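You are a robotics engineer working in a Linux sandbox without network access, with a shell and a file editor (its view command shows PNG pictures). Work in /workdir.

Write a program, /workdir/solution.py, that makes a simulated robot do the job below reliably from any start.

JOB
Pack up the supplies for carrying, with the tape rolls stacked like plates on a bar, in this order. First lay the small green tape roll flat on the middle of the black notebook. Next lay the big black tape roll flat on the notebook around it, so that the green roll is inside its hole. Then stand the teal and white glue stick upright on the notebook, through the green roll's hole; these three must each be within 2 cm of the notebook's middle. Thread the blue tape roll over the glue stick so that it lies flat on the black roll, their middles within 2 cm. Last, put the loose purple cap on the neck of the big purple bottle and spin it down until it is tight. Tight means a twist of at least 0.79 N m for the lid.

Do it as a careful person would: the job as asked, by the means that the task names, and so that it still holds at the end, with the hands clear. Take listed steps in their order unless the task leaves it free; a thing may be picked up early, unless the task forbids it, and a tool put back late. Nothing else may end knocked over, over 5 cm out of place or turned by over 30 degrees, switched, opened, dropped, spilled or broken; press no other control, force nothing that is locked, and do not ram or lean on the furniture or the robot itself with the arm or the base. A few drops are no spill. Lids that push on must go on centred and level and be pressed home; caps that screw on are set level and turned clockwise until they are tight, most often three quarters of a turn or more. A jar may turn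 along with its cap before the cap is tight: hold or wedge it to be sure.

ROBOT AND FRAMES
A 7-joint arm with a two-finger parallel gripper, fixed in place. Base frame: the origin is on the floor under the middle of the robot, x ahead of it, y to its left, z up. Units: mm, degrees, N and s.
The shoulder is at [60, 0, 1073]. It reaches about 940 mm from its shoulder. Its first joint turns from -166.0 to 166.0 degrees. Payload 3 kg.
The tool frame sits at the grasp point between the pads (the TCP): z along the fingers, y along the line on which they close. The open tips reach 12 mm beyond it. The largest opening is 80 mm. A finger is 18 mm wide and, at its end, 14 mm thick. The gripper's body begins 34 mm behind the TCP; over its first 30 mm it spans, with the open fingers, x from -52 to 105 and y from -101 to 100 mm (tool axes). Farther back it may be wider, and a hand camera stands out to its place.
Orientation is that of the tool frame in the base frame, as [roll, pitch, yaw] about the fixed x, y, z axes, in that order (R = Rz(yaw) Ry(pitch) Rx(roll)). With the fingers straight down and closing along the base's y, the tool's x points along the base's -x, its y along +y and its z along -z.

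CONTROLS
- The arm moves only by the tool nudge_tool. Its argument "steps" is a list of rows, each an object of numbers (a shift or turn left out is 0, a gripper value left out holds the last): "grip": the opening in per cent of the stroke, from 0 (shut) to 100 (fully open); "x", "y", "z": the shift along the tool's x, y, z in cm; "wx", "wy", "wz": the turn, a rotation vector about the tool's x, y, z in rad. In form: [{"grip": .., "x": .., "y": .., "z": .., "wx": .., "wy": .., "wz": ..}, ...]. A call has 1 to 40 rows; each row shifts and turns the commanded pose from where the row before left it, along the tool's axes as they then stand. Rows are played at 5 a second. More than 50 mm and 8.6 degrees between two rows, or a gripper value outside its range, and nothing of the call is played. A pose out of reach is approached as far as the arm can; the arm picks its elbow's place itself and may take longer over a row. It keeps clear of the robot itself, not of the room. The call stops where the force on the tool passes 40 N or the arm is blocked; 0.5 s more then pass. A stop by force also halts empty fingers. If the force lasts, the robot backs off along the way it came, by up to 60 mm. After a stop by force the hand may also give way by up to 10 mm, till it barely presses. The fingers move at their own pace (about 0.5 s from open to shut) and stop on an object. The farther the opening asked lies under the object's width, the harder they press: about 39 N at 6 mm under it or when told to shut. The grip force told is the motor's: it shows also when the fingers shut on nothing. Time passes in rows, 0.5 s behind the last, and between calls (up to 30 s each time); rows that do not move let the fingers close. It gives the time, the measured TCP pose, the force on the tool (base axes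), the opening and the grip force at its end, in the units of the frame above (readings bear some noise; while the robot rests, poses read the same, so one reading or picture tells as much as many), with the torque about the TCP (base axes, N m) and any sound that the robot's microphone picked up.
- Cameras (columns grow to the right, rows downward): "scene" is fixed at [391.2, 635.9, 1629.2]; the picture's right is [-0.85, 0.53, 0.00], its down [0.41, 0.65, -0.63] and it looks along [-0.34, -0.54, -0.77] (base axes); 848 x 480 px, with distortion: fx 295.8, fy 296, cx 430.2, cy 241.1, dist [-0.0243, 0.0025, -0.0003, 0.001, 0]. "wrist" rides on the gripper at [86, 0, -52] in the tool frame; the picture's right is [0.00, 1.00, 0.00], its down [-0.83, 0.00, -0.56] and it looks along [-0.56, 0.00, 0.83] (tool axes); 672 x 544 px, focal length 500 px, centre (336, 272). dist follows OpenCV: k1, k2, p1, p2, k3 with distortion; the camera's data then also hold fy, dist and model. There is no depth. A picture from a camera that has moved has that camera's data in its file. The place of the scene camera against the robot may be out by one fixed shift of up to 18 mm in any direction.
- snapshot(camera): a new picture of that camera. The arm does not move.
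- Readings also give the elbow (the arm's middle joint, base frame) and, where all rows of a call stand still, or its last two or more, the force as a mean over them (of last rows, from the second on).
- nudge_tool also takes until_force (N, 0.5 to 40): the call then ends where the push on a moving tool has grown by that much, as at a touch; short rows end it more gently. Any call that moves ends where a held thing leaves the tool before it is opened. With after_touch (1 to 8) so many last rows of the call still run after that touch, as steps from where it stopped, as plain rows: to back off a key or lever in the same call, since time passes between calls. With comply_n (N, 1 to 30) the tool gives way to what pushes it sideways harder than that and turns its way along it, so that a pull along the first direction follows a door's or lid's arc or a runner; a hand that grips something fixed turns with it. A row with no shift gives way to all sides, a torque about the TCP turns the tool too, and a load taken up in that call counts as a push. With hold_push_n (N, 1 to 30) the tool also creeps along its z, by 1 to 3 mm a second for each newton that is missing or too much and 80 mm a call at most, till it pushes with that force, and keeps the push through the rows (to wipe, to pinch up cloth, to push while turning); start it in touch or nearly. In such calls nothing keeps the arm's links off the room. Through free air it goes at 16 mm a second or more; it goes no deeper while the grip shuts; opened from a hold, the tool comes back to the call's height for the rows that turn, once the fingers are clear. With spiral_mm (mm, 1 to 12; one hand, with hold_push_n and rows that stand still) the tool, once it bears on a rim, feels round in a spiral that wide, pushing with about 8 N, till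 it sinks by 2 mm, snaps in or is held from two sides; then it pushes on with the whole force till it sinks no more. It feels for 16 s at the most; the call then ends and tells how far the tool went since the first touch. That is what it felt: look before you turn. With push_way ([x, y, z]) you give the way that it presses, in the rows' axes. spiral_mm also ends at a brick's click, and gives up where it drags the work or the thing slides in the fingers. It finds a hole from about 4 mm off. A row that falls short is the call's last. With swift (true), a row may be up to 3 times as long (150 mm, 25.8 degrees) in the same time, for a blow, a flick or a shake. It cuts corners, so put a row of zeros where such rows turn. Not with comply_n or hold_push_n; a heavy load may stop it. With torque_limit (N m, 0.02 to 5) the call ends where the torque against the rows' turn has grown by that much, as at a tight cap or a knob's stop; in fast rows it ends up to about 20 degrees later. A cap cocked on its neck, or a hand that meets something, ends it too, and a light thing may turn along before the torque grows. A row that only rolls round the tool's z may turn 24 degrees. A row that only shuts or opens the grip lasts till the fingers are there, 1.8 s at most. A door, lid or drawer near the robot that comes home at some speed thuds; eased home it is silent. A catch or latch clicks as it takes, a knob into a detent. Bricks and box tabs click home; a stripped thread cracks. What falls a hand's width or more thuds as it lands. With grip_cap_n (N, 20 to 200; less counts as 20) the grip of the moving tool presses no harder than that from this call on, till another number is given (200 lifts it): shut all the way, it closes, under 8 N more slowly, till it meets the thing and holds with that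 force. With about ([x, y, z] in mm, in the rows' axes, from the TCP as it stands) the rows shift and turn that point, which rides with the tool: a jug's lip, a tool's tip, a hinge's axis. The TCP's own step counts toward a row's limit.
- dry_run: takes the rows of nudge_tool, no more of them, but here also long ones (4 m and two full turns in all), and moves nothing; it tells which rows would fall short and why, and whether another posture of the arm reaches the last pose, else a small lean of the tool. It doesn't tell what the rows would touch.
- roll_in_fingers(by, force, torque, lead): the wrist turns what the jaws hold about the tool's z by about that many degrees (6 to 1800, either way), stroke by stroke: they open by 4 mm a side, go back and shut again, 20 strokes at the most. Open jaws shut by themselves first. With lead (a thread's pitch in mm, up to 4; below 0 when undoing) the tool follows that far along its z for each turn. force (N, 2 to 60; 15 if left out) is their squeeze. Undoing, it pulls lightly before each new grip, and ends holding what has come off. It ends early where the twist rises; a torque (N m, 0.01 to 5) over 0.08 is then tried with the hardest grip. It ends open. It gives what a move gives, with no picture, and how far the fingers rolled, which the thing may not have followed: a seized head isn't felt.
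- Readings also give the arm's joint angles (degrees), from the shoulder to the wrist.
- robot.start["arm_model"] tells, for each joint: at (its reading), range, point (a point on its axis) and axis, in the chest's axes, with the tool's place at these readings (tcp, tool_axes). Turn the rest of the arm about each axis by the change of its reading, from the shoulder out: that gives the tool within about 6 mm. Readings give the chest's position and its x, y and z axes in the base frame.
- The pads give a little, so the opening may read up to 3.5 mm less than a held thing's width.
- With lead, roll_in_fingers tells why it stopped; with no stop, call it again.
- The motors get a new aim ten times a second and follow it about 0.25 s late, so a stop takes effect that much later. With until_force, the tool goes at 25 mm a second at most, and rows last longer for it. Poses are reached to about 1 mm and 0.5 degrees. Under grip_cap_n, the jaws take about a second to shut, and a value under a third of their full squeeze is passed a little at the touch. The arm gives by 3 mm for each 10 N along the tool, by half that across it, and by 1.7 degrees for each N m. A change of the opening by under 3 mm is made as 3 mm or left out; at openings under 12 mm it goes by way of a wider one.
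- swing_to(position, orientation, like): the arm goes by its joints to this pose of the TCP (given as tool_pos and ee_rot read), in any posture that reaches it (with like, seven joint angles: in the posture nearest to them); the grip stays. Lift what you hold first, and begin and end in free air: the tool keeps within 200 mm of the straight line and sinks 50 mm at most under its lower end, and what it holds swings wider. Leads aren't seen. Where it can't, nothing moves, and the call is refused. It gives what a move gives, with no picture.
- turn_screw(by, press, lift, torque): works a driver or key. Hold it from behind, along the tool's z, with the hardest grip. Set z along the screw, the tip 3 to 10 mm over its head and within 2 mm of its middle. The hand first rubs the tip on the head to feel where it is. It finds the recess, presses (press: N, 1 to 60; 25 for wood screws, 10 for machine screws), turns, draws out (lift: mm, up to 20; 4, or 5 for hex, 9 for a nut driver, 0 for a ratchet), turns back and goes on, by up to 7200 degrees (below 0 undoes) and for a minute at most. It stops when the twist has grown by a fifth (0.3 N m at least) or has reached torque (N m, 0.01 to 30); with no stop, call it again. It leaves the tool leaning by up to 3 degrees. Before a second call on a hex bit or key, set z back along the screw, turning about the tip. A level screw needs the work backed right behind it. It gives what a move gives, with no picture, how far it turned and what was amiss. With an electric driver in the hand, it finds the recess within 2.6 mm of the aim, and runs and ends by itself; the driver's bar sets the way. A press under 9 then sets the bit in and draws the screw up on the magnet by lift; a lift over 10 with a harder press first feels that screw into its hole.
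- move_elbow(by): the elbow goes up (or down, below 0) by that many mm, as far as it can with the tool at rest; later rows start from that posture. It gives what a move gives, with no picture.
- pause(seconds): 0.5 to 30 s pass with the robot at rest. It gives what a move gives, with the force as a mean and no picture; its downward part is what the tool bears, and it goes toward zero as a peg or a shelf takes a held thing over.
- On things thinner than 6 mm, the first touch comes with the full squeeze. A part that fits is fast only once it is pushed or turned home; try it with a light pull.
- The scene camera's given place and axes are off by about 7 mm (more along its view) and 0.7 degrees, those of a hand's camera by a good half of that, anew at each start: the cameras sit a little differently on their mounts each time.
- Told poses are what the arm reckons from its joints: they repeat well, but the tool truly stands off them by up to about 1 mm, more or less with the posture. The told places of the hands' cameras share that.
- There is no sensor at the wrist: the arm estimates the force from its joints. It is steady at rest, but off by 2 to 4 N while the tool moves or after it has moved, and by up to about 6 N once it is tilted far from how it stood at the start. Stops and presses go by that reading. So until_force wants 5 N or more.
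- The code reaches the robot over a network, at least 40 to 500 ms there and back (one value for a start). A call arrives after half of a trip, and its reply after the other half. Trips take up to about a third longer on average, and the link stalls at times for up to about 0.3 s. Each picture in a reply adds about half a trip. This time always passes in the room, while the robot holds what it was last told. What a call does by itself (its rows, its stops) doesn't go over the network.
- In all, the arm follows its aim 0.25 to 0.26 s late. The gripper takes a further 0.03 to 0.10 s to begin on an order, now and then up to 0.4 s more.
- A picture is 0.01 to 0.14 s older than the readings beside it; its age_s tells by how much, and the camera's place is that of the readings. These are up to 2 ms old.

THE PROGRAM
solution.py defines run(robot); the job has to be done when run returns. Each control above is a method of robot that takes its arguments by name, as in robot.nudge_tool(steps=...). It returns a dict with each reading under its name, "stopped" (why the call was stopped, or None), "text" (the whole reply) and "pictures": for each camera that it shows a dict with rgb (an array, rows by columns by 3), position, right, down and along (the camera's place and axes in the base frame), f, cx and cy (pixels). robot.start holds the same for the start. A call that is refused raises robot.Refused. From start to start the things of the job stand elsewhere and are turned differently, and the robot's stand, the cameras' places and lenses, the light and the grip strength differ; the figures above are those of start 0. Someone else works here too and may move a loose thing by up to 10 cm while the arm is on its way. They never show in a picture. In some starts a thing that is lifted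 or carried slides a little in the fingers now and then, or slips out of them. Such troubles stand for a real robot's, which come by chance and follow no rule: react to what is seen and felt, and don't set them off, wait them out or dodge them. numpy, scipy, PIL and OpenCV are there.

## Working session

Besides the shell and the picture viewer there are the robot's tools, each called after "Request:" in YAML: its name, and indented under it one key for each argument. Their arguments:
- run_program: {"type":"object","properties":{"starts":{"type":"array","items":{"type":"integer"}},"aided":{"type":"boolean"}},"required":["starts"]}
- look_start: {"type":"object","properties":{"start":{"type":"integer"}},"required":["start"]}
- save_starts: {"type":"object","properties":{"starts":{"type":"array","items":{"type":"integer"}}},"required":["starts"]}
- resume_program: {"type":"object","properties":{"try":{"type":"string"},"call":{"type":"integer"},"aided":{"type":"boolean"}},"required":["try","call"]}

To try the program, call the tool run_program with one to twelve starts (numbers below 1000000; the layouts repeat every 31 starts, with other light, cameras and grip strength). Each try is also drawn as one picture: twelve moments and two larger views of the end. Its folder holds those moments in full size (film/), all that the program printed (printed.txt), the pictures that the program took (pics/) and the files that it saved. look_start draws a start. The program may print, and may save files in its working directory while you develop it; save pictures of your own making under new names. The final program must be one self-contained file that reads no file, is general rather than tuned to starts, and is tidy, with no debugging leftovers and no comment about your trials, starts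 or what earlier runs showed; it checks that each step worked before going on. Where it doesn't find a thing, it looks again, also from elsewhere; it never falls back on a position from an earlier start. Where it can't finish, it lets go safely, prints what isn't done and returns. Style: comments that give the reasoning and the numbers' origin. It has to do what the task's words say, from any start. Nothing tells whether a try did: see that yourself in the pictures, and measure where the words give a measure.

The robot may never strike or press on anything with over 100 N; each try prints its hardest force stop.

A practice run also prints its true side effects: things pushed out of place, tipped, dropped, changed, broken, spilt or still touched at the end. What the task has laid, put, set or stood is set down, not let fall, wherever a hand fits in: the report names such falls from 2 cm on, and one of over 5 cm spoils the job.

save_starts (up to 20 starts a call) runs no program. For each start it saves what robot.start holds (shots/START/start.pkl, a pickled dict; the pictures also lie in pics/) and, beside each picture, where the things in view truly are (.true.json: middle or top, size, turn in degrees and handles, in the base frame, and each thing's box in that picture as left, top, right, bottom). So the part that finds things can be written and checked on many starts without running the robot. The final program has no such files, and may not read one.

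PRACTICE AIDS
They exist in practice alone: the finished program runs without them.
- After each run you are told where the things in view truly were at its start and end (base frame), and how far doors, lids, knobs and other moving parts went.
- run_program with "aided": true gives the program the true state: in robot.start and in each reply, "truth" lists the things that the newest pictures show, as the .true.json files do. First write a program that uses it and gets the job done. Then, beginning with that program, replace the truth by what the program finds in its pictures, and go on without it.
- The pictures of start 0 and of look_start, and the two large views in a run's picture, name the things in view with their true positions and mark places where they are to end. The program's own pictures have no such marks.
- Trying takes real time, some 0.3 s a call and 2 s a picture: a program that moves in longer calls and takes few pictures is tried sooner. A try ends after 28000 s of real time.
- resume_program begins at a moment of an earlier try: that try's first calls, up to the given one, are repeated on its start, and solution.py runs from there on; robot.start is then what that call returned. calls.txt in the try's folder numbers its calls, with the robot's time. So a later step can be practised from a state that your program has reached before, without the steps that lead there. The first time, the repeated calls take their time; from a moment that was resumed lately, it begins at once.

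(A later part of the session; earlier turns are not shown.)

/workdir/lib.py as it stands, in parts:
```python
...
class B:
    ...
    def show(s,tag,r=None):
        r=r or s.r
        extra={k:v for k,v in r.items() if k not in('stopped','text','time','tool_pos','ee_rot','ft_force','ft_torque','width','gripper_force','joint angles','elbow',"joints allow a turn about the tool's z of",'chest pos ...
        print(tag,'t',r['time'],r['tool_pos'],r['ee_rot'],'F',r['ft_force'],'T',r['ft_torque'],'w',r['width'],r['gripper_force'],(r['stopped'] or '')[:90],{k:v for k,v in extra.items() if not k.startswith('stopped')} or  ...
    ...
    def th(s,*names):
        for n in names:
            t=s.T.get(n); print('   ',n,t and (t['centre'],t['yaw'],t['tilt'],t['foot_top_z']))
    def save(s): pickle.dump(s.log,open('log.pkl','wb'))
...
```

```bash
cd /workdir; mkdir -p src
cat > src/p1_motion.py <<'E'
import itertools

import cv2
import numpy as np
from scipy import ndimage, optimize
from scipy.spatial.transform import Rotation

UP = np.array([0.0, 0.0, 1.0])
DOWN = np.diag([-1.0, 1.0, -1.0])       # tool axes with the fingers down and the camera facing ahead
SHOULDER = np.array([60.0, 0.0, 1073.0])
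UPPER_ARM, FOREARM = 326.6, 392.8       # shoulder-elbow and elbow-wrist, from the arm model
WRIST_BACK, WRIST_ASIDE = 207.0, 88.0   # the wrist's centre lies so far behind and beside the TCP
REACH = UPPER_ARM + FOREARM - 14        # a fully stretched arm tracks and feels badly
SPIN_RANGE = (-100.0, 185.0)            # joint 7 allows -119 to 209; near its ends the elbow swings out
TIP = 12.0                              # the fingertips reach this far beyond the TCP
STROKE = 80.0


class Trouble(Exception):
    """A step did not work out; the caller looks again and retries, or gives up."""


def turn(vector_deg):
    return Rotation.from_rotvec(np.asarray(vector_deg, float), degrees=True).as_matrix()


def unit(v):
    return v / np.maximum(np.linalg.norm(v, axis=-1, keepdims=True), 1e-9)


def heading(deg):
    return np.array([np.cos(np.radians(deg)), np.sin(np.radians(deg)), 0.0])


def azimuth(p):
    p = np.asarray(p, float)
    return np.degrees(np.arctan2(p[..., 1] - SHOULDER[1], p[..., 0] - SHOULDER[0]))


def wrap(deg, middle=0.0, period=360.0):
    return (deg - middle + period / 2) % period - period / 2 + middle


def flat_distance(a, b):
    return float(np.hypot(a[0] - b[0], a[1] - b[1]))


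# A pose is [x, y, z, spin, roll, pitch]. Spin is the hand's yaw counted from the direction in which
# the arm reaches, so it is what joint 7 has to do, and straight lines between poses keep that joint in
# its range. Roll and pitch tilt the hand in its own yawed frame: while they stay, a held thing stays level.

def axes_of(q):
    q = np.asarray(q, float)
    yaw = (azimuth(q) + q[..., 3])[..., None] * UP
    tilt = np.stack([q[..., 4], q[..., 5], np.zeros_like(q[..., 4])], -1)
    return turn(yaw) @ turn(tilt) @ DOWN


def pose_of(p, axes):
    x, y, z, w = Rotation.from_matrix(axes @ DOWN).as_quat()
    yaw = np.degrees(2 * np.arctan2(z, w))
    tilt = Rotation.from_matrix(turn(-yaw * UP) @ axes @ DOWN).as_rotvec(degrees=True)
    return np.array([*p, wrap(yaw - azimuth(p), np.mean(SPIN_RANGE)), tilt[0], tilt[1]])


def raised(q, dz):
    return q + np.array([0, 0, dz, 0, 0, 0.0])


def sample_path(corners, step, angle=6.0):
    """Poses along straight lines between the corners, at most `step` mm and `angle` degrees apart."""
    poses = [corners[0]]
    for a, b in zip(corners, corners[1:]):
        swing = abs(azimuth(b) - azimuth(a) + b[3] - a[3]) + np.linalg.norm(b[4:] - a[4:])
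        count = max(1, int(np.ceil(max(np.linalg.norm(b[:3] - a[:3]) / step, swing / angle))))
        poses += [a + (b - a) * (i + 1) / count for i in range(count)]
    return np.array(poses)


def hand_balls(opening):
    """Balls (x, y, z, radius; tool axes) that cover the underside of the hand and its fingers."""
    body = [(x, y, -47, 13) for x in (-39, -19, 0, 20) for y in np.linspace(-88, 88, 10)]
    camera = [(x, y, -47, 13) for x in (45, 70, 93) for y in (-13, 13)]
    fingers = [(0, side * (opening / 2 + half), z, max(half, 10))
               for side in (-1, 1) for z, half in ((2, 7), (-20, 13))]
    return np.array(body + camera + fingers, float)


def arm_balls(poses, axes):
    """Balls over wrist and forearm with the elbow up, and how far the wrist is from the shoulder."""
    along = axes[:, :, 2]
    flange = poses[:, :3] - WRIST_BACK * along
    out = unit((flange - SHOULDER) * [1, 1, 0])
    out = unit(out - along * np.sum(out * along, 1, keepdims=True))
    wrist = flange - WRIST_ASIDE * out
    span = np.linalg.norm(wrist - SHOULDER, axis=1, keepdims=True)
    line = (wrist - SHOULDER) / span
    run = (UPPER_ARM ** 2 - FOREARM ** 2 + span ** 2) / (2 * span)
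    elbow = SHOULDER + run * line + np.sqrt(np.maximum(UPPER_ARM ** 2 - run ** 2, 0)) * unit(UP - line * line[:, 2:])
    back, left = unit(elbow - wrist), np.cross(out, along)
    # The forearm passes the wrist on its left side, and so stands out farther there.
    parts = [(flange + 125 * along, 52), (flange + 70 * along, 58), (flange, 60), (wrist, 62),
             (wrist + 70 * left, 62), (wrist + 80 * left + 75 * back, 45), (wrist + 60 * left + 150 * back, 50),
             (wrist + 230 * back, 65), (wrist + 310 * back, 70)]
    balls = np.stack([np.column_stack([centre, np.full(len(poses), radius)]) for centre, radius in parts], 1)
    return balls, span[:, 0]


def clearance(poses, tool_balls, posts):
    """For each pose, the least gap between arm, hand and load and the obstacles; below 0 also out of reach.

    Obstacles are upright posts (x, y, radius, top) that stand on the counter."""
    poses = np.atleast_2d(poses)
    axes = axes_of(poses)
    arm, span = arm_balls(poses, axes)
    centres = poses[:, None, :3] + np.einsum('nij,kj->nki', axes, tool_balls[:, :3])
    centres = np.concatenate([centres, arm[:, :, :3]], 1)
    radii = np.concatenate([tool_balls[:, 3], arm[0, :, 3]])
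    gap = np.full(len(poses), 100.0)
    posts = posts[posts[:, 3] > (centres[:, :, 2] - radii).min() - 60]
    if len(posts):
        aside = np.hypot(centres[:, :, None, 0] - posts[:, 0], centres[:, :, None, 1] - posts[:, 1]) - posts[:, 2]
        above = centres[:, :, None, 2] - posts[:, 3]
        apart = np.hypot(np.maximum(aside, 0), np.maximum(above, 0)) + np.minimum(np.maximum(aside, above), 0)
        gap = np.minimum(gap, (apart - radii[:, None]).min((1, 2)))
    cramped = np.hypot(poses[:, 0] - SHOULDER[0], poses[:, 1] - SHOULDER[1]) < 270
    return np.where((span > REACH) | cramped, -100.0, gap)


class Arm:
    """The robot's controls, with the commanded pose kept track of: every call's rows start from that."""

    def __init__(self, robot):
        self.robot = robot
        self.reading = robot.start
        self.aim = self.measured()

    def measured(self):
        axes = Rotation.from_euler('xyz', self.reading['ee_rot'], degrees=True).as_matrix()
        return pose_of(np.array(self.reading['tool_pos'], float), axes)

    @property
    def width(self):
        return self.reading['width']

    def play(self, rows, **options):
        """Plays rows; tells whether they all ran, unstopped and within reach."""
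        self.reading = self.robot.nudge_tool(steps=rows, **options)
        return not self.reading['stopped'] and not any(key.startswith('out of reach') for key in self.reading)

    def move(self, *corners, step=40.0, **options):
        """Goes through the given poses; tells whether it got there."""
        poses = sample_path([self.aim, *corners], step)
        axes = axes_of(poses)
        shifts = np.einsum('nji,nj->ni', axes[:-1], np.diff(poses[:, :3], axis=0)) / 10
        turns = Rotation.from_matrix(axes[:-1].transpose(0, 2, 1) @ axes[1:]).as_rotvec()
        rows = [dict(zip(('x', 'y', 'z', 'wx', 'wy', 'wz'), map(float, [*s, *t]))) for s, t in zip(shifts, turns)]
        for first in range(0, len(rows), 40):
            if not self.play(rows[first:first + 40], **options):
                self.aim = self.measured()
                return False
        self.aim = poses[-1]
        return True

    def grip(self, opening):
        self.play([{'grip': 100 * min(opening, STROKE) / STROKE}])
E
cat > dev.py <<'E'
import pickle, numpy as np, time
np.set_printoptions(precision=1,suppress=True,linewidth=170)
class Spy:
    """logs all calls and replies (with truth when aided)"""
    def __init__(s,robot):
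        s._r=robot; s.start=robot.start; s.Refused=robot.Refused; s.log=[('start',{},robot.start)]; s.T={}; s.upd(robot.start); s.tag=''; s.verbose=False
    def upd(s,r):
        for t in r.get('truth',[]) or []: s.T[t['name']]=t
    def __getattr__(s,name):
        def f(**k):
            r=getattr(s._r,name)(**k); s.upd(r); r2=dict(r); r2['tag']=s.tag; r2['T']=dict(s.T); s.log.append((name,k,r2))
            if s.verbose and 'tool_pos' in r: print('   #%d'%(len(s.log)-1),r['time'],r['tool_pos'],r['ee_rot'],'F',r['ft_force'],'Tz',r['ft_torque'][2],'w',r['width'],(r['stopped'] or '')[:70],[k for k in r if 'reach' in k or 'sound' in k or 'hear' in k] or '')
            return r
        return f
    def save(s): pickle.dump(s.log,open('log.pkl','wb'))
NAMES={'green':'insulating tape','black':'duct tape','blue':'masking tape','glue':'glue stick','notebook':'notebook','bottle':'laundry detergent','cap':'lid'}
E
cat > solution.py <<'E'
import sys; sys.path.insert(0,'/workdir')
from dev import *
exec(open('/workdir/src/p1_motion.py').read())
def run(robot):
    robot=Spy(robot); arm=Arm(robot)
    def snap(tag): robot.tag=tag; robot.snapshot(camera='wrist')
    def tr(k):
        t=robot.T[NAMES[k]]; return np.array(t['centre']),t
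    def tell(tag,k):
        c,t=tr(k); q=arm.measured(); print(tag,k,'t',arm.reading['time'],c,'tilt',t['tilt'],'in tool',axes_of(q).T@(c-q[:3]),'w',arm.width,'Fz',arm.reading['ft_force'][2],'z',q[2],(arm.reading['stopped'] or '')[:60])
    try:
        arm.grip(50)
        for a in (90,60,30,0,-30,-60) if azimuth(arm.aim)>15 else (-60,-30,0,30,60,90):
            p=SHOULDER+430*heading(a); arm.move(np.array([p[0],p[1],1360,0,0,8])); snap('survey')
        def posts(skip=()):
            P=[]
            for k,r in (('green',31),('black',58),('blue',56),('glue',13),('cap',29)):
                if k not in skip and NAMES[k] in robot.T: c,t=tr(k); P.append((c[0],c[1],r,t['foot_top_z'][1]))
            c,t=tr('bottle'); h=heading(t['yaw'])
            P+=[(*(c+h*d)[:2],48,1145) for d in (-38,0,38)]+[(c[0],c[1],32,1193)]
            for n,t in robot.T.items():
                if n not in NAMES.values() and t['foot_top_z'][0]<915 and t['size'][2]>30: P.append((*t['centre'][:2],max(t['size'][:2])/2,t['foot_top_z'][1]))
            return np.array(P)
        def best(cands,balls,P,h):
            sc=[min(30,clearance(sample_path([q,raised(q,h)],30),balls,P).min())-abs(q[3])*.03-abs(q[4])*1.0-abs(q[5])*.4 for q in cands]
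            i=int(np.argmax(sc)); print('  pick',cands[i],round(sc[i],1)); return cands[i]
        def travel(b,balls,P):
            a=arm.aim
            for z in (max(a[2],b[2]),1075,1120,1170,1230,1260):
                if z<max(a[2],b[2]): continue
                for pull in (0,80,160):
                    va,vb=a.copy(),b.copy(); va[2]=vb[2]=z
                    if z>1170 or pull:
                        for v in (va,vb):
                            r=flat_distance(v,SHOULDER); v[:2]-=(v[:2]-SHOULDER[:2])/r*max(0,r-(700-pull)); 
                    c=[va,vb,b]
                    if clearance(sample_path([a]+c,30),balls,P).min()>8: arm.move(*c,step=35); return
            raise Trouble('no way')
        for k,off,dz,op,wall,hp in (('green',0,-4,80,62,0),('black',47.7,-8,42,19.5,0),('glue',0,-17,60,25,0),('blue',47,-2,40,18,48),):
            for it in range(4):
                c,t=tr(k); top=t['foot_top_z'][1]; cands=[]
                for spin in range(-90,181,15):
                    for side in ((-1,1) if off else (0,)):
                        for roll,pitch in [(0,0),(0,-8),(0,-16),(0,8),(0,16)]+([(8,0),(-8,0),(14,0),(-14,0)] if off else []):
                            ax=turn((azimuth(c)+spin)*UP)@turn([roll,pitch,0])@DOWN
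                            y=unit(ax[:,1]*[1,1,0]); cands.append(pose_of(np.array([*(c-side*off*y)[:2],top+dz]),ax))
                g=best(cands,hand_balls(op),posts([k]),90)
                travel(raised(g,90),hand_balls(op),posts()); arm.grip(op); snap('look '+k); tell('look',k)
                arm.move(raised(g,50)); snap('look '+k); tell('look',k)
                if np.linalg.norm(tr(k)[0]-c)<2: break
                arm.move(raised(g,90))
            arm.move(raised(g,25)); arm.move(g,step=5,until_force=8); arm.grip(0); tell('gripped',k)
            arm.move(raised(g,20),step=10); snap('held '+k); tell('lifted',k)
            arm.move(raised(g,90),step=25); tell('up',k)
            q=arm.measured(); inhand=axes_of(q).T@(tr(k)[0]-q[:3]); size=tr(k)[1]['size']
            load=np.array([[*inhand,size[0]/2 if k!='glue' else 13]]+([[*(inhand+[0,0,36]),13]] if k=='glue' else []))
            if off: load=np.array([[*(inhand+45*heading(a)+[0,0,size[2]/2-13]),13] for a in range(0,360,30)])
            balls=np.vstack([hand_balls(wall),load])
            goal=tr({'green':'notebook','black':'green','glue':'green','blue':'glue'}[k])[0].copy(); goal[2]=923+hp+size[2]/2
            cands=[]
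            for spin in range(-90,181,15):
                ax=turn((azimuth(goal)+spin)*UP)@turn([0,g[5],0])@DOWN
                p=goal-ax@inhand
                if k=='blue': p-=9*np.sign(inhand[1])*ax[:,1]
                cands.append(pose_of(p,ax))
            done=['green','black','glue','blue']; done=done[:done.index(k)+1]
            h=75 if k!='glue' else 70
            d=best(cands,balls,posts(done),h)
            travel(raised(d,h),balls,posts([k])); snap('over '+k); tell('over',k)
            if arm.width<5: print('LOST',k); robot.pause(seconds=3); snap('lost'); tell('lost',k); robot.snapshot(camera='scene'); break
            q=arm.measured(); d[:2]+= (axes_of(q)@inhand-(tr(k)[0]-q[:3]))[:2]
            arm.move(raised(d,30),step=20); snap('near '+k); tell('near',k)
            arm.move(raised(d,-5),step=4,until_force=6); tell('touch',k)
            arm.grip(wall+(6 if k=='blue' else 14)); tell('open',k)
            arm.move(raised(arm.aim,60),step=12); arm.move(raised(arm.aim,30)); snap('after '+k); tell('after',k)
        arm.grip(80)
        for k in ('cap',):
            if 'lid' in robot.T:
                c=tr(k)[0]; g=best([np.array([c[0],c[1],928,s,0,0]) for s in range(-90,181,15)],hand_balls(80),posts([k]),90)
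                travel(raised(g,90),hand_balls(80),posts()); snap('look cap'); tell('look',k)
        c=tr('bottle')[0]
        for pitch in (0,-8,-16,-24):
            g=np.array([c[0],c[1],1240,0,0,pitch])
            if clearance(g,hand_balls(80),posts())[0]>0: break
        travel(g,hand_balls(80),posts()); snap('look bottle'); tell('look','bottle')
    finally:
        robot.save()
E
```

```text
(no output)
```

Request:
run_program:
  starts: [6,19]
  aided: true

```text
start 6: the program crashed; ended at 20 s after 13 calls; force stops 0; side effects: none; picture: runs/017_start6/film.png
truly, at the start (base frame, mm): insulating tape middle [260.0, 397.0, 919.0], turned -143.0 degrees; notebook middle [509.0, 368.0, 916.0], turned 45.0 degrees; duct tape middle [808.0, 97.0, 934.0], turned 58.0 degrees; glue stick middle [473.0, 185.0, 958.0], turned 127.0 degrees; masking tape middle [605.0, 133.0, 922.0], turned -135.0 degrees; laundry detergent middle [363.0, 499.0, 1051.0], turned -150.0 degrees; lid middle [177.0, 573.0, 930.0], turned 45.0 degrees
truly, at the end (base frame, mm): insulating tape middle [260.0, 397.0, 919.0], turned -143.0 degrees; notebook middle [509.0, 368.0, 916.0], turned 45.0 degrees; duct tape middle [808.0, 97.0, 934.0], turned 58.0 degrees; glue stick middle [473.0, 185.0, 958.0], turned 127.0 degrees; masking tape middle [605.0, 133.0, 922.0], turned -135.0 degrees; laundry detergent middle [363.0, 499.0, 1051.0], turned -150.0 degrees
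  pick [260. 397. 925. -15.  -0. -16.] 16.5
Traceback (most recent call last):
  File "solution.py", line 48, in run
    travel(raised(g,90),hand_balls(op),posts()); arm.grip(op); snap('look '+k); tell('look',k)
    ~~~~~~^^^^^^^^^^^^^^^^^^^^^^^^^^^^^^^^^^^^^
  File "solution.py", line 38, in travel
    raise Trouble('no way')
<run_path>.Trouble: no way

start 19: the program crashed; ended at 15 s after 13 calls; force stops 0; side effects: none; picture: runs/017_start19/film.png
truly, at the start (base frame, mm): insulating tape middle [274.0, 514.0, 919.0], turned -124.0 degrees; notebook middle [571.0, 346.0, 916.0], turned 30.0 degrees; duct tape middle [855.0, 363.0, 934.0], turned -149.0 degrees; glue stick middle [430.0, 290.0, 958.0], turned -68.0 degrees; masking tape middle [750.0, 63.0, 922.0], turned -36.0 degrees; laundry detergent middle [238.0, 745.0, 1051.0], turned -34.0 degrees
truly, at the end (base frame, mm): 
  pick [274. 514. 925.   0.   0.   0.] 30.0
Traceback (most recent call last):
  File "solution.py", line 48, in run
    travel(raised(g,90),hand_balls(op),posts()); arm.grip(op); snap('look '+k); tell('look',k)
    ~~~~~~^^^^^^^^^^^^^^^^^^^^^^^^^^^^^^^^^^^^^
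  File "solution.py", line 38, in travel
    raise Trouble('no way')
<run_path>.Trouble: no way
```

```bash
cd /workdir; for d in $(ls -d runs/*/ | tail -2); do echo $d; grep -v "^look" $d/printed.txt | cut -c1-150 | tr -s ' ' | sed 's/stopped in row.*/STOP/'; done | tail -42
```

```text
runs/017_start19/
 pick [274. 514. 925. 0. 0. 0.] 30.0
Traceback (most recent call last):
 File "solution.py", line 48, in run
 travel(raised(g,90),hand_balls(op),posts()); arm.grip(op); snap('look '+k); tell('look',k)
 ~~~~~~^^^^^^^^^^^^^^^^^^^^^^^^^^^^^^^^^^^^^
 File "solution.py", line 38, in travel
 raise Trouble('no way')
<run_path>.Trouble: no way
runs/017_start6/
 pick [260. 397. 925. -15. -0. -16.] 16.5
Traceback (most recent call last):
 File "solution.py", line 48, in run
 travel(raised(g,90),hand_balls(op),posts()); arm.grip(op); snap('look '+k); tell('look',k)
 ~~~~~~^^^^^^^^^^^^^^^^^^^^^^^^^^^^^^^^^^^^^
 File "solution.py", line 38, in travel
 raise Trouble('no way')
<run_path>.Trouble: no way
```

```bash
cd /workdir && ls && cat src/p1_motion.py && cat dev.py && cat solution.py
```

```text
__pycache__
dev.py
lib.py
mont.py
pics
pr.sh
runs
shots
showlog.py
solution.py
src
start0
summ.py
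t1.py
v
import itertools

import cv2
import numpy as np
from scipy import ndimage, optimize
from scipy.spatial.transform import Rotation

UP = np.array([0.0, 0.0, 1.0])
DOWN = np.diag([-1.0, 1.0, -1.0])       # tool axes with the fingers down and the camera facing ahead
SHOULDER = np.array([60.0, 0.0, 1073.0])
UPPER_ARM, FOREARM = 326.6, 392.8       # shoulder-elbow and elbow-wrist, from the arm model
WRIST_BACK, WRIST_ASIDE = 207.0, 88.0   # the wrist's centre lies so far behind and beside the TCP
REACH = UPPER_ARM + FOREARM - 14        # a fully stretched arm tracks and feels badly
SPIN_RANGE = (-100.0, 185.0)            # joint 7 allows -119 to 209; near its ends the elbow swings out
TIP = 12.0                              # the fingertips reach this far beyond the TCP
STROKE = 80.0


class Trouble(Exception):
    """A step did not work out; the caller looks again and retries, or gives up."""


def turn(vector_deg):
    return Rotation.from_rotvec(np.asarray(vector_deg, float), degrees=True).as_matrix()


def unit(v):
    return v / np.maximum(np.linalg.norm(v, axis=-1, keepdims=True), 1e-9)


def heading(deg):
    return np.array([np.cos(np.radians(deg)), np.sin(np.radians(deg)), 0.0])


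def azimuth(p):
    p = np.asarray(p, float)
    return np.degrees(np.arctan2(p[..., 1] - SHOULDER[1], p[..., 0] - SHOULDER[0]))


def wrap(deg, middle=0.0, period=360.0):
    return (deg - middle + period / 2) % period - period / 2 + middle


def flat_distance(a, b):
    return float(np.hypot(a[0] - b[0], a[1] - b[1]))


# A pose is [x, y, z, spin, roll, pitch]. Spin is the hand's yaw counted from the direction in which
# the arm reaches, so it is what joint 7 has to do, and straight lines between poses keep that joint in
# its range. Roll and pitch tilt the hand in its own yawed frame: while they stay, a held thing stays level.

def axes_of(q):
    q = np.asarray(q, float)
    yaw = (azimuth(q) + q[..., 3])[..., None] * UP
    tilt = np.stack([q[..., 4], q[..., 5], np.zeros_like(q[..., 4])], -1)
    return turn(yaw) @ turn(tilt) @ DOWN


def pose_of(p, axes):
    x, y, z, w = Rotation.from_matrix(axes @ DOWN).as_quat()
    yaw = np.degrees(2 * np.arctan2(z, w))
    tilt = Rotation.from_matrix(turn(-yaw * UP) @ axes @ DOWN).as_rotvec(degrees=True)
    return np.array([*p, wrap(yaw - azimuth(p), np.mean(SPIN_RANGE)), tilt[0], tilt[1]])


def raised(q, dz):
    return q + np.array([0, 0, dz, 0, 0, 0.0])


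def sample_path(corners, step, angle=6.0):
    """Poses along straight lines between the corners, at most `step` mm and `angle` degrees apart."""
    poses = [corners[0]]
    for a, b in zip(corners, corners[1:]):
        swing = abs(azimuth(b) - azimuth(a) + b[3] - a[3]) + np.linalg.norm(b[4:] - a[4:])
        count = max(1, int(np.ceil(max(np.linalg.norm(b[:3] - a[:3]) / step, swing / angle))))
        poses += [a + (b - a) * (i + 1) / count for i in range(count)]
    return np.array(poses)


def hand_balls(opening):
    """Balls (x, y, z, radius; tool axes) that cover the underside of the hand and its fingers."""
    body = [(x, y, -47, 13) for x in (-39, -19, 0, 20) for y in np.linspace(-88, 88, 10)]
    camera = [(x, y, -47, 13) for x in (45, 70, 93) for y in (-13, 13)]
    fingers = [(0, side * (opening / 2 + half), z, max(half, 10))
               for side in (-1, 1) for z, half in ((2, 7), (-20, 13))]
    return np.array(body + camera + fingers, float)


def arm_balls(poses, axes):
    """Balls over wrist and forearm with the elbow up, and how far the wrist is from the shoulder."""
    along = axes[:, :, 2]
    flange = poses[:, :3] - WRIST_BACK * along
    out = unit((flange - SHOULDER) * [1, 1, 0])
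    out = unit(out - along * np.sum(out * along, 1, keepdims=True))
    wrist = flange - WRIST_ASIDE * out
    span = np.linalg.norm(wrist - SHOULDER, axis=1, keepdims=True)
    line = (wrist - SHOULDER) / span
    run = (UPPER_ARM ** 2 - FOREARM ** 2 + span ** 2) / (2 * span)
    elbow = SHOULDER + run * line + np.sqrt(np.maximum(UPPER_ARM ** 2 - run ** 2, 0)) * unit(UP - line * line[:, 2:])
    back, left = unit(elbow - wrist), np.cross(out, along)
    # The forearm passes the wrist on its left side, and so stands out farther there.
    parts = [(flange + 125 * along, 52), (flange + 70 * along, 58), (flange, 60), (wrist, 62),
             (wrist + 70 * left, 62), (wrist + 80 * left + 75 * back, 45), (wrist + 60 * left + 150 * back, 50),
             (wrist + 230 * back, 65), (wrist + 310 * back, 70)]
    balls = np.stack([np.column_stack([centre, np.full(len(poses), radius)]) for centre, radius in parts], 1)
    return balls, span[:, 0]


def clearance(poses, tool_balls, posts):
    """For each pose, the least gap between arm, hand and load and the obstacles; below 0 also out of reach.

    Obstacles are upright posts (x, y, radius, top) that stand on the counter."""
    poses = np.atleast_2d(poses)
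    axes = axes_of(poses)
    arm, span = arm_balls(poses, axes)
    centres = poses[:, None, :3] + np.einsum('nij,kj->nki', axes, tool_balls[:, :3])
    centres = np.concatenate([centres, arm[:, :, :3]], 1)
    radii = np.concatenate([tool_balls[:, 3], arm[0, :, 3]])
    gap = np.full(len(poses), 100.0)
    posts = posts[posts[:, 3] > (centres[:, :, 2] - radii).min() - 60]
    if len(posts):
        aside = np.hypot(centres[:, :, None, 0] - posts[:, 0], centres[:, :, None, 1] - posts[:, 1]) - posts[:, 2]
        above = centres[:, :, None, 2] - posts[:, 3]
        apart = np.hypot(np.maximum(aside, 0), np.maximum(above, 0)) + np.minimum(np.maximum(aside, above), 0)
        gap = np.minimum(gap, (apart - radii[:, None]).min((1, 2)))
    cramped = np.hypot(poses[:, 0] - SHOULDER[0], poses[:, 1] - SHOULDER[1]) < 270
    return np.where((span > REACH) | cramped, -100.0, gap)


class Arm:
    """The robot's controls, with the commanded pose kept track of: every call's rows start from that."""

    def __init__(self, robot):
        self.robot = robot
        self.reading = robot.start
        self.aim = self.measured()

    def measured(self):
        axes = Rotation.from_euler('xyz', self.reading['ee_rot'], degrees=True).as_matrix()
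        return pose_of(np.array(self.reading['tool_pos'], float), axes)

    @property
    def width(self):
        return self.reading['width']

    def play(self, rows, **options):
        """Plays rows; tells whether they all ran, unstopped and within reach."""
        self.reading = self.robot.nudge_tool(steps=rows, **options)
        return not self.reading['stopped'] and not any(key.startswith('out of reach') for key in self.reading)

    def move(self, *corners, step=40.0, **options):
        """Goes through the given poses; tells whether it got there."""
        poses = sample_path([self.aim, *corners], step)
        axes = axes_of(poses)
        shifts = np.einsum('nji,nj->ni', axes[:-1], np.diff(poses[:, :3], axis=0)) / 10
        turns = Rotation.from_matrix(axes[:-1].transpose(0, 2, 1) @ axes[1:]).as_rotvec()
        rows = [dict(zip(('x', 'y', 'z', 'wx', 'wy', 'wz'), map(float, [*s, *t]))) for s, t in zip(shifts, turns)]
        for first in range(0, len(rows), 40):
            if not self.play(rows[first:first + 40], **options):
                self.aim = self.measured()
                return False
        self.aim = poses[-1]
        return True

    def grip(self, opening):
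        self.play([{'grip': 100 * min(opening, STROKE) / STROKE}])
import pickle, numpy as np, time
np.set_printoptions(precision=1,suppress=True,linewidth=170)
class Spy:
    """logs all calls and replies (with truth when aided)"""
    def __init__(s,robot):
        s._r=robot; s.start=robot.start; s.Refused=robot.Refused; s.log=[('start',{},robot.start)]; s.T={}; s.upd(robot.start); s.tag=''; s.verbose=False
    def upd(s,r):
        for t in r.get('truth',[]) or []: s.T[t['name']]=t
    def __getattr__(s,name):
        def f(**k):
            r=getattr(s._r,name)(**k); s.upd(r); r2=dict(r); r2['tag']=s.tag; r2['T']=dict(s.T); s.log.append((name,k,r2))
            if s.verbose and 'tool_pos' in r: print('   #%d'%(len(s.log)-1),r['time'],r['tool_pos'],r['ee_rot'],'F',r['ft_force'],'Tz',r['ft_torque'][2],'w',r['width'],(r['stopped'] or '')[:70],[k for k in r if 'reach' in k or 'sound' in k or 'hear' in k] or '')
            return r
        return f
    def save(s): pickle.dump(s.log,open('log.pkl','wb'))
NAMES={'green':'insulating tape','black':'duct tape','blue':'masking tape','glue':'glue stick','notebook':'notebook','bottle':'laundry detergent','cap':'lid'}
import sys; sys.path.insert(0,'/workdir')
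from dev import *
exec(open('/workdir/src/p1_motion.py').read())
def run(robot):
    robot=Spy(robot); arm=Arm(robot)
    def snap(tag): robot.tag=tag; robot.snapshot(camera='wrist')
    def tr(k):
        t=robot.T[NAMES[k]]; return np.array(t['centre']),t
    def tell(tag,k):
        c,t=tr(k); q=arm.measured(); print(tag,k,'t',arm.reading['time'],c,'tilt',t['tilt'],'in tool',axes_of(q).T@(c-q[:3]),'w',arm.width,'Fz',arm.reading['ft_force'][2],'z',q[2],(arm.reading['stopped'] or '')[:60])
    try:
        arm.grip(50)
        for a in (90,60,30,0,-30,-60) if azimuth(arm.aim)>15 else (-60,-30,0,30,60,90):
            p=SHOULDER+430*heading(a); arm.move(np.array([p[0],p[1],1360,0,0,8])); snap('survey')
        def posts(skip=()):
            P=[]
            for k,r in (('green',31),('black',58),('blue',56),('glue',13),('cap',29)):
                if k not in skip and NAMES[k] in robot.T: c,t=tr(k); P.append((c[0],c[1],r,t['foot_top_z'][1]))
            c,t=tr('bottle'); h=heading(t['yaw'])
            P+=[(*(c+h*d)[:2],48,1145) for d in (-38,0,38)]+[(c[0],c[1],32,1193)]
            for n,t in robot.T.items():
                if n not in NAMES.values() and t['foot_top_z'][0]<915 and t['size'][2]>30: P.append((*t['centre'][:2],max(t['size'][:2])/2,t['foot_top_z'][1]))
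            return np.array(P)
        def best(cands,balls,P,h):
            sc=[min(30,clearance(sample_path([q,raised(q,h)],30),balls,P).min())-abs(q[3])*.03-abs(q[4])*1.0-abs(q[5])*.4 for q in cands]
            i=int(np.argmax(sc)); print('  pick',cands[i],round(sc[i],1)); return cands[i]
        def travel(b,balls,P):
            a=arm.aim
            for z in (max(a[2],b[2]),1075,1120,1170,1230,1260):
                if z<max(a[2],b[2]): continue
                for pull in (0,80,160):
                    va,vb=a.copy(),b.copy(); va[2]=vb[2]=z
                    if z>1170 or pull:
                        for v in (va,vb):
                            r=flat_distance(v,SHOULDER); v[:2]-=(v[:2]-SHOULDER[:2])/r*max(0,r-(700-pull)); 
                    c=[va,vb,b]
                    if clearance(sample_path([a]+c,30),balls,P).min()>8: arm.move(*c,step=35); return
            raise Trouble('no way')
        for k,off,dz,op,wall,hp in (('green',0,-4,80,62,0),('black',47.7,-8,42,19.5,0),('glue',0,-17,60,25,0),('blue',47,-2,40,18,48),):
            for it in range(4):
                c,t=tr(k); top=t['foot_top_z'][1]; cands=[]
                for spin in range(-90,181,15):
                    for side in ((-1,1) if off else (0,)):
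                        for roll,pitch in [(0,0),(0,-8),(0,-16),(0,8),(0,16)]+([(8,0),(-8,0),(14,0),(-14,0)] if off else []):
                            ax=turn((azimuth(c)+spin)*UP)@turn([roll,pitch,0])@DOWN
                            y=unit(ax[:,1]*[1,1,0]); cands.append(pose_of(np.array([*(c-side*off*y)[:2],top+dz]),ax))
                g=best(cands,hand_balls(op),posts([k]),90)
                travel(raised(g,90),hand_balls(op),posts()); arm.grip(op); snap('look '+k); tell('look',k)
                arm.move(raised(g,50)); snap('look '+k); tell('look',k)
                if np.linalg.norm(tr(k)[0]-c)<2: break
                arm.move(raised(g,90))
            arm.move(raised(g,25)); arm.move(g,step=5,until_force=8); arm.grip(0); tell('gripped',k)
            arm.move(raised(g,20),step=10); snap('held '+k); tell('lifted',k)
            arm.move(raised(g,90),step=25); tell('up',k)
            q=arm.measured(); inhand=axes_of(q).T@(tr(k)[0]-q[:3]); size=tr(k)[1]['size']
            load=np.array([[*inhand,size[0]/2 if k!='glue' else 13]]+([[*(inhand+[0,0,36]),13]] if k=='glue' else []))
            if off: load=np.array([[*(inhand+45*heading(a)+[0,0,size[2]/2-13]),13] for a in range(0,360,30)])
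            balls=np.vstack([hand_balls(wall),load])
            goal=tr({'green':'notebook','black':'green','glue':'green','blue':'glue'}[k])[0].copy(); goal[2]=923+hp+size[2]/2
            cands=[]
            for spin in range(-90,181,15):
                ax=turn((azimuth(goal)+spin)*UP)@turn([0,g[5],0])@DOWN
                p=goal-ax@inhand
                if k=='blue': p-=9*np.sign(inhand[1])*ax[:,1]
                cands.append(pose_of(p,ax))
            done=['green','black','glue','blue']; done=done[:done.index(k)+1]
            h=75 if k!='glue' else 70
            d=best(cands,balls,posts(done),h)
            travel(raised(d,h),balls,posts([k])); snap('over '+k); tell('over',k)
            if arm.width<5: print('LOST',k); robot.pause(seconds=3); snap('lost'); tell('lost',k); robot.snapshot(camera='scene'); break
            q=arm.measured(); d[:2]+= (axes_of(q)@inhand-(tr(k)[0]-q[:3]))[:2]
            arm.move(raised(d,30),step=20); snap('near '+k); tell('near',k)
            arm.move(raised(d,-5),step=4,until_force=6); tell('touch',k)
            arm.grip(wall+(6 if k=='blue' else 14)); tell('open',k)
            arm.move(raised(arm.aim,60),step=12); arm.move(raised(arm.aim,30)); snap('after '+k); tell('after',k)
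        arm.grip(80)
        for k in ('cap',):
            if 'lid' in robot.T:
                c=tr(k)[0]; g=best([np.array([c[0],c[1],928,s,0,0]) for s in range(-90,181,15)],hand_balls(80),posts([k]),90)
                travel(raised(g,90),hand_balls(80),posts()); snap('look cap'); tell('look',k)
        c=tr('bottle')[0]
        for pitch in (0,-8,-16,-24):
            g=np.array([c[0],c[1],1240,0,0,pitch])
            if clearance(g,hand_balls(80),posts())[0]>0: break
        travel(g,hand_balls(80),posts()); snap('look bottle'); tell('look','bottle')
    finally:
        robot.save()
```

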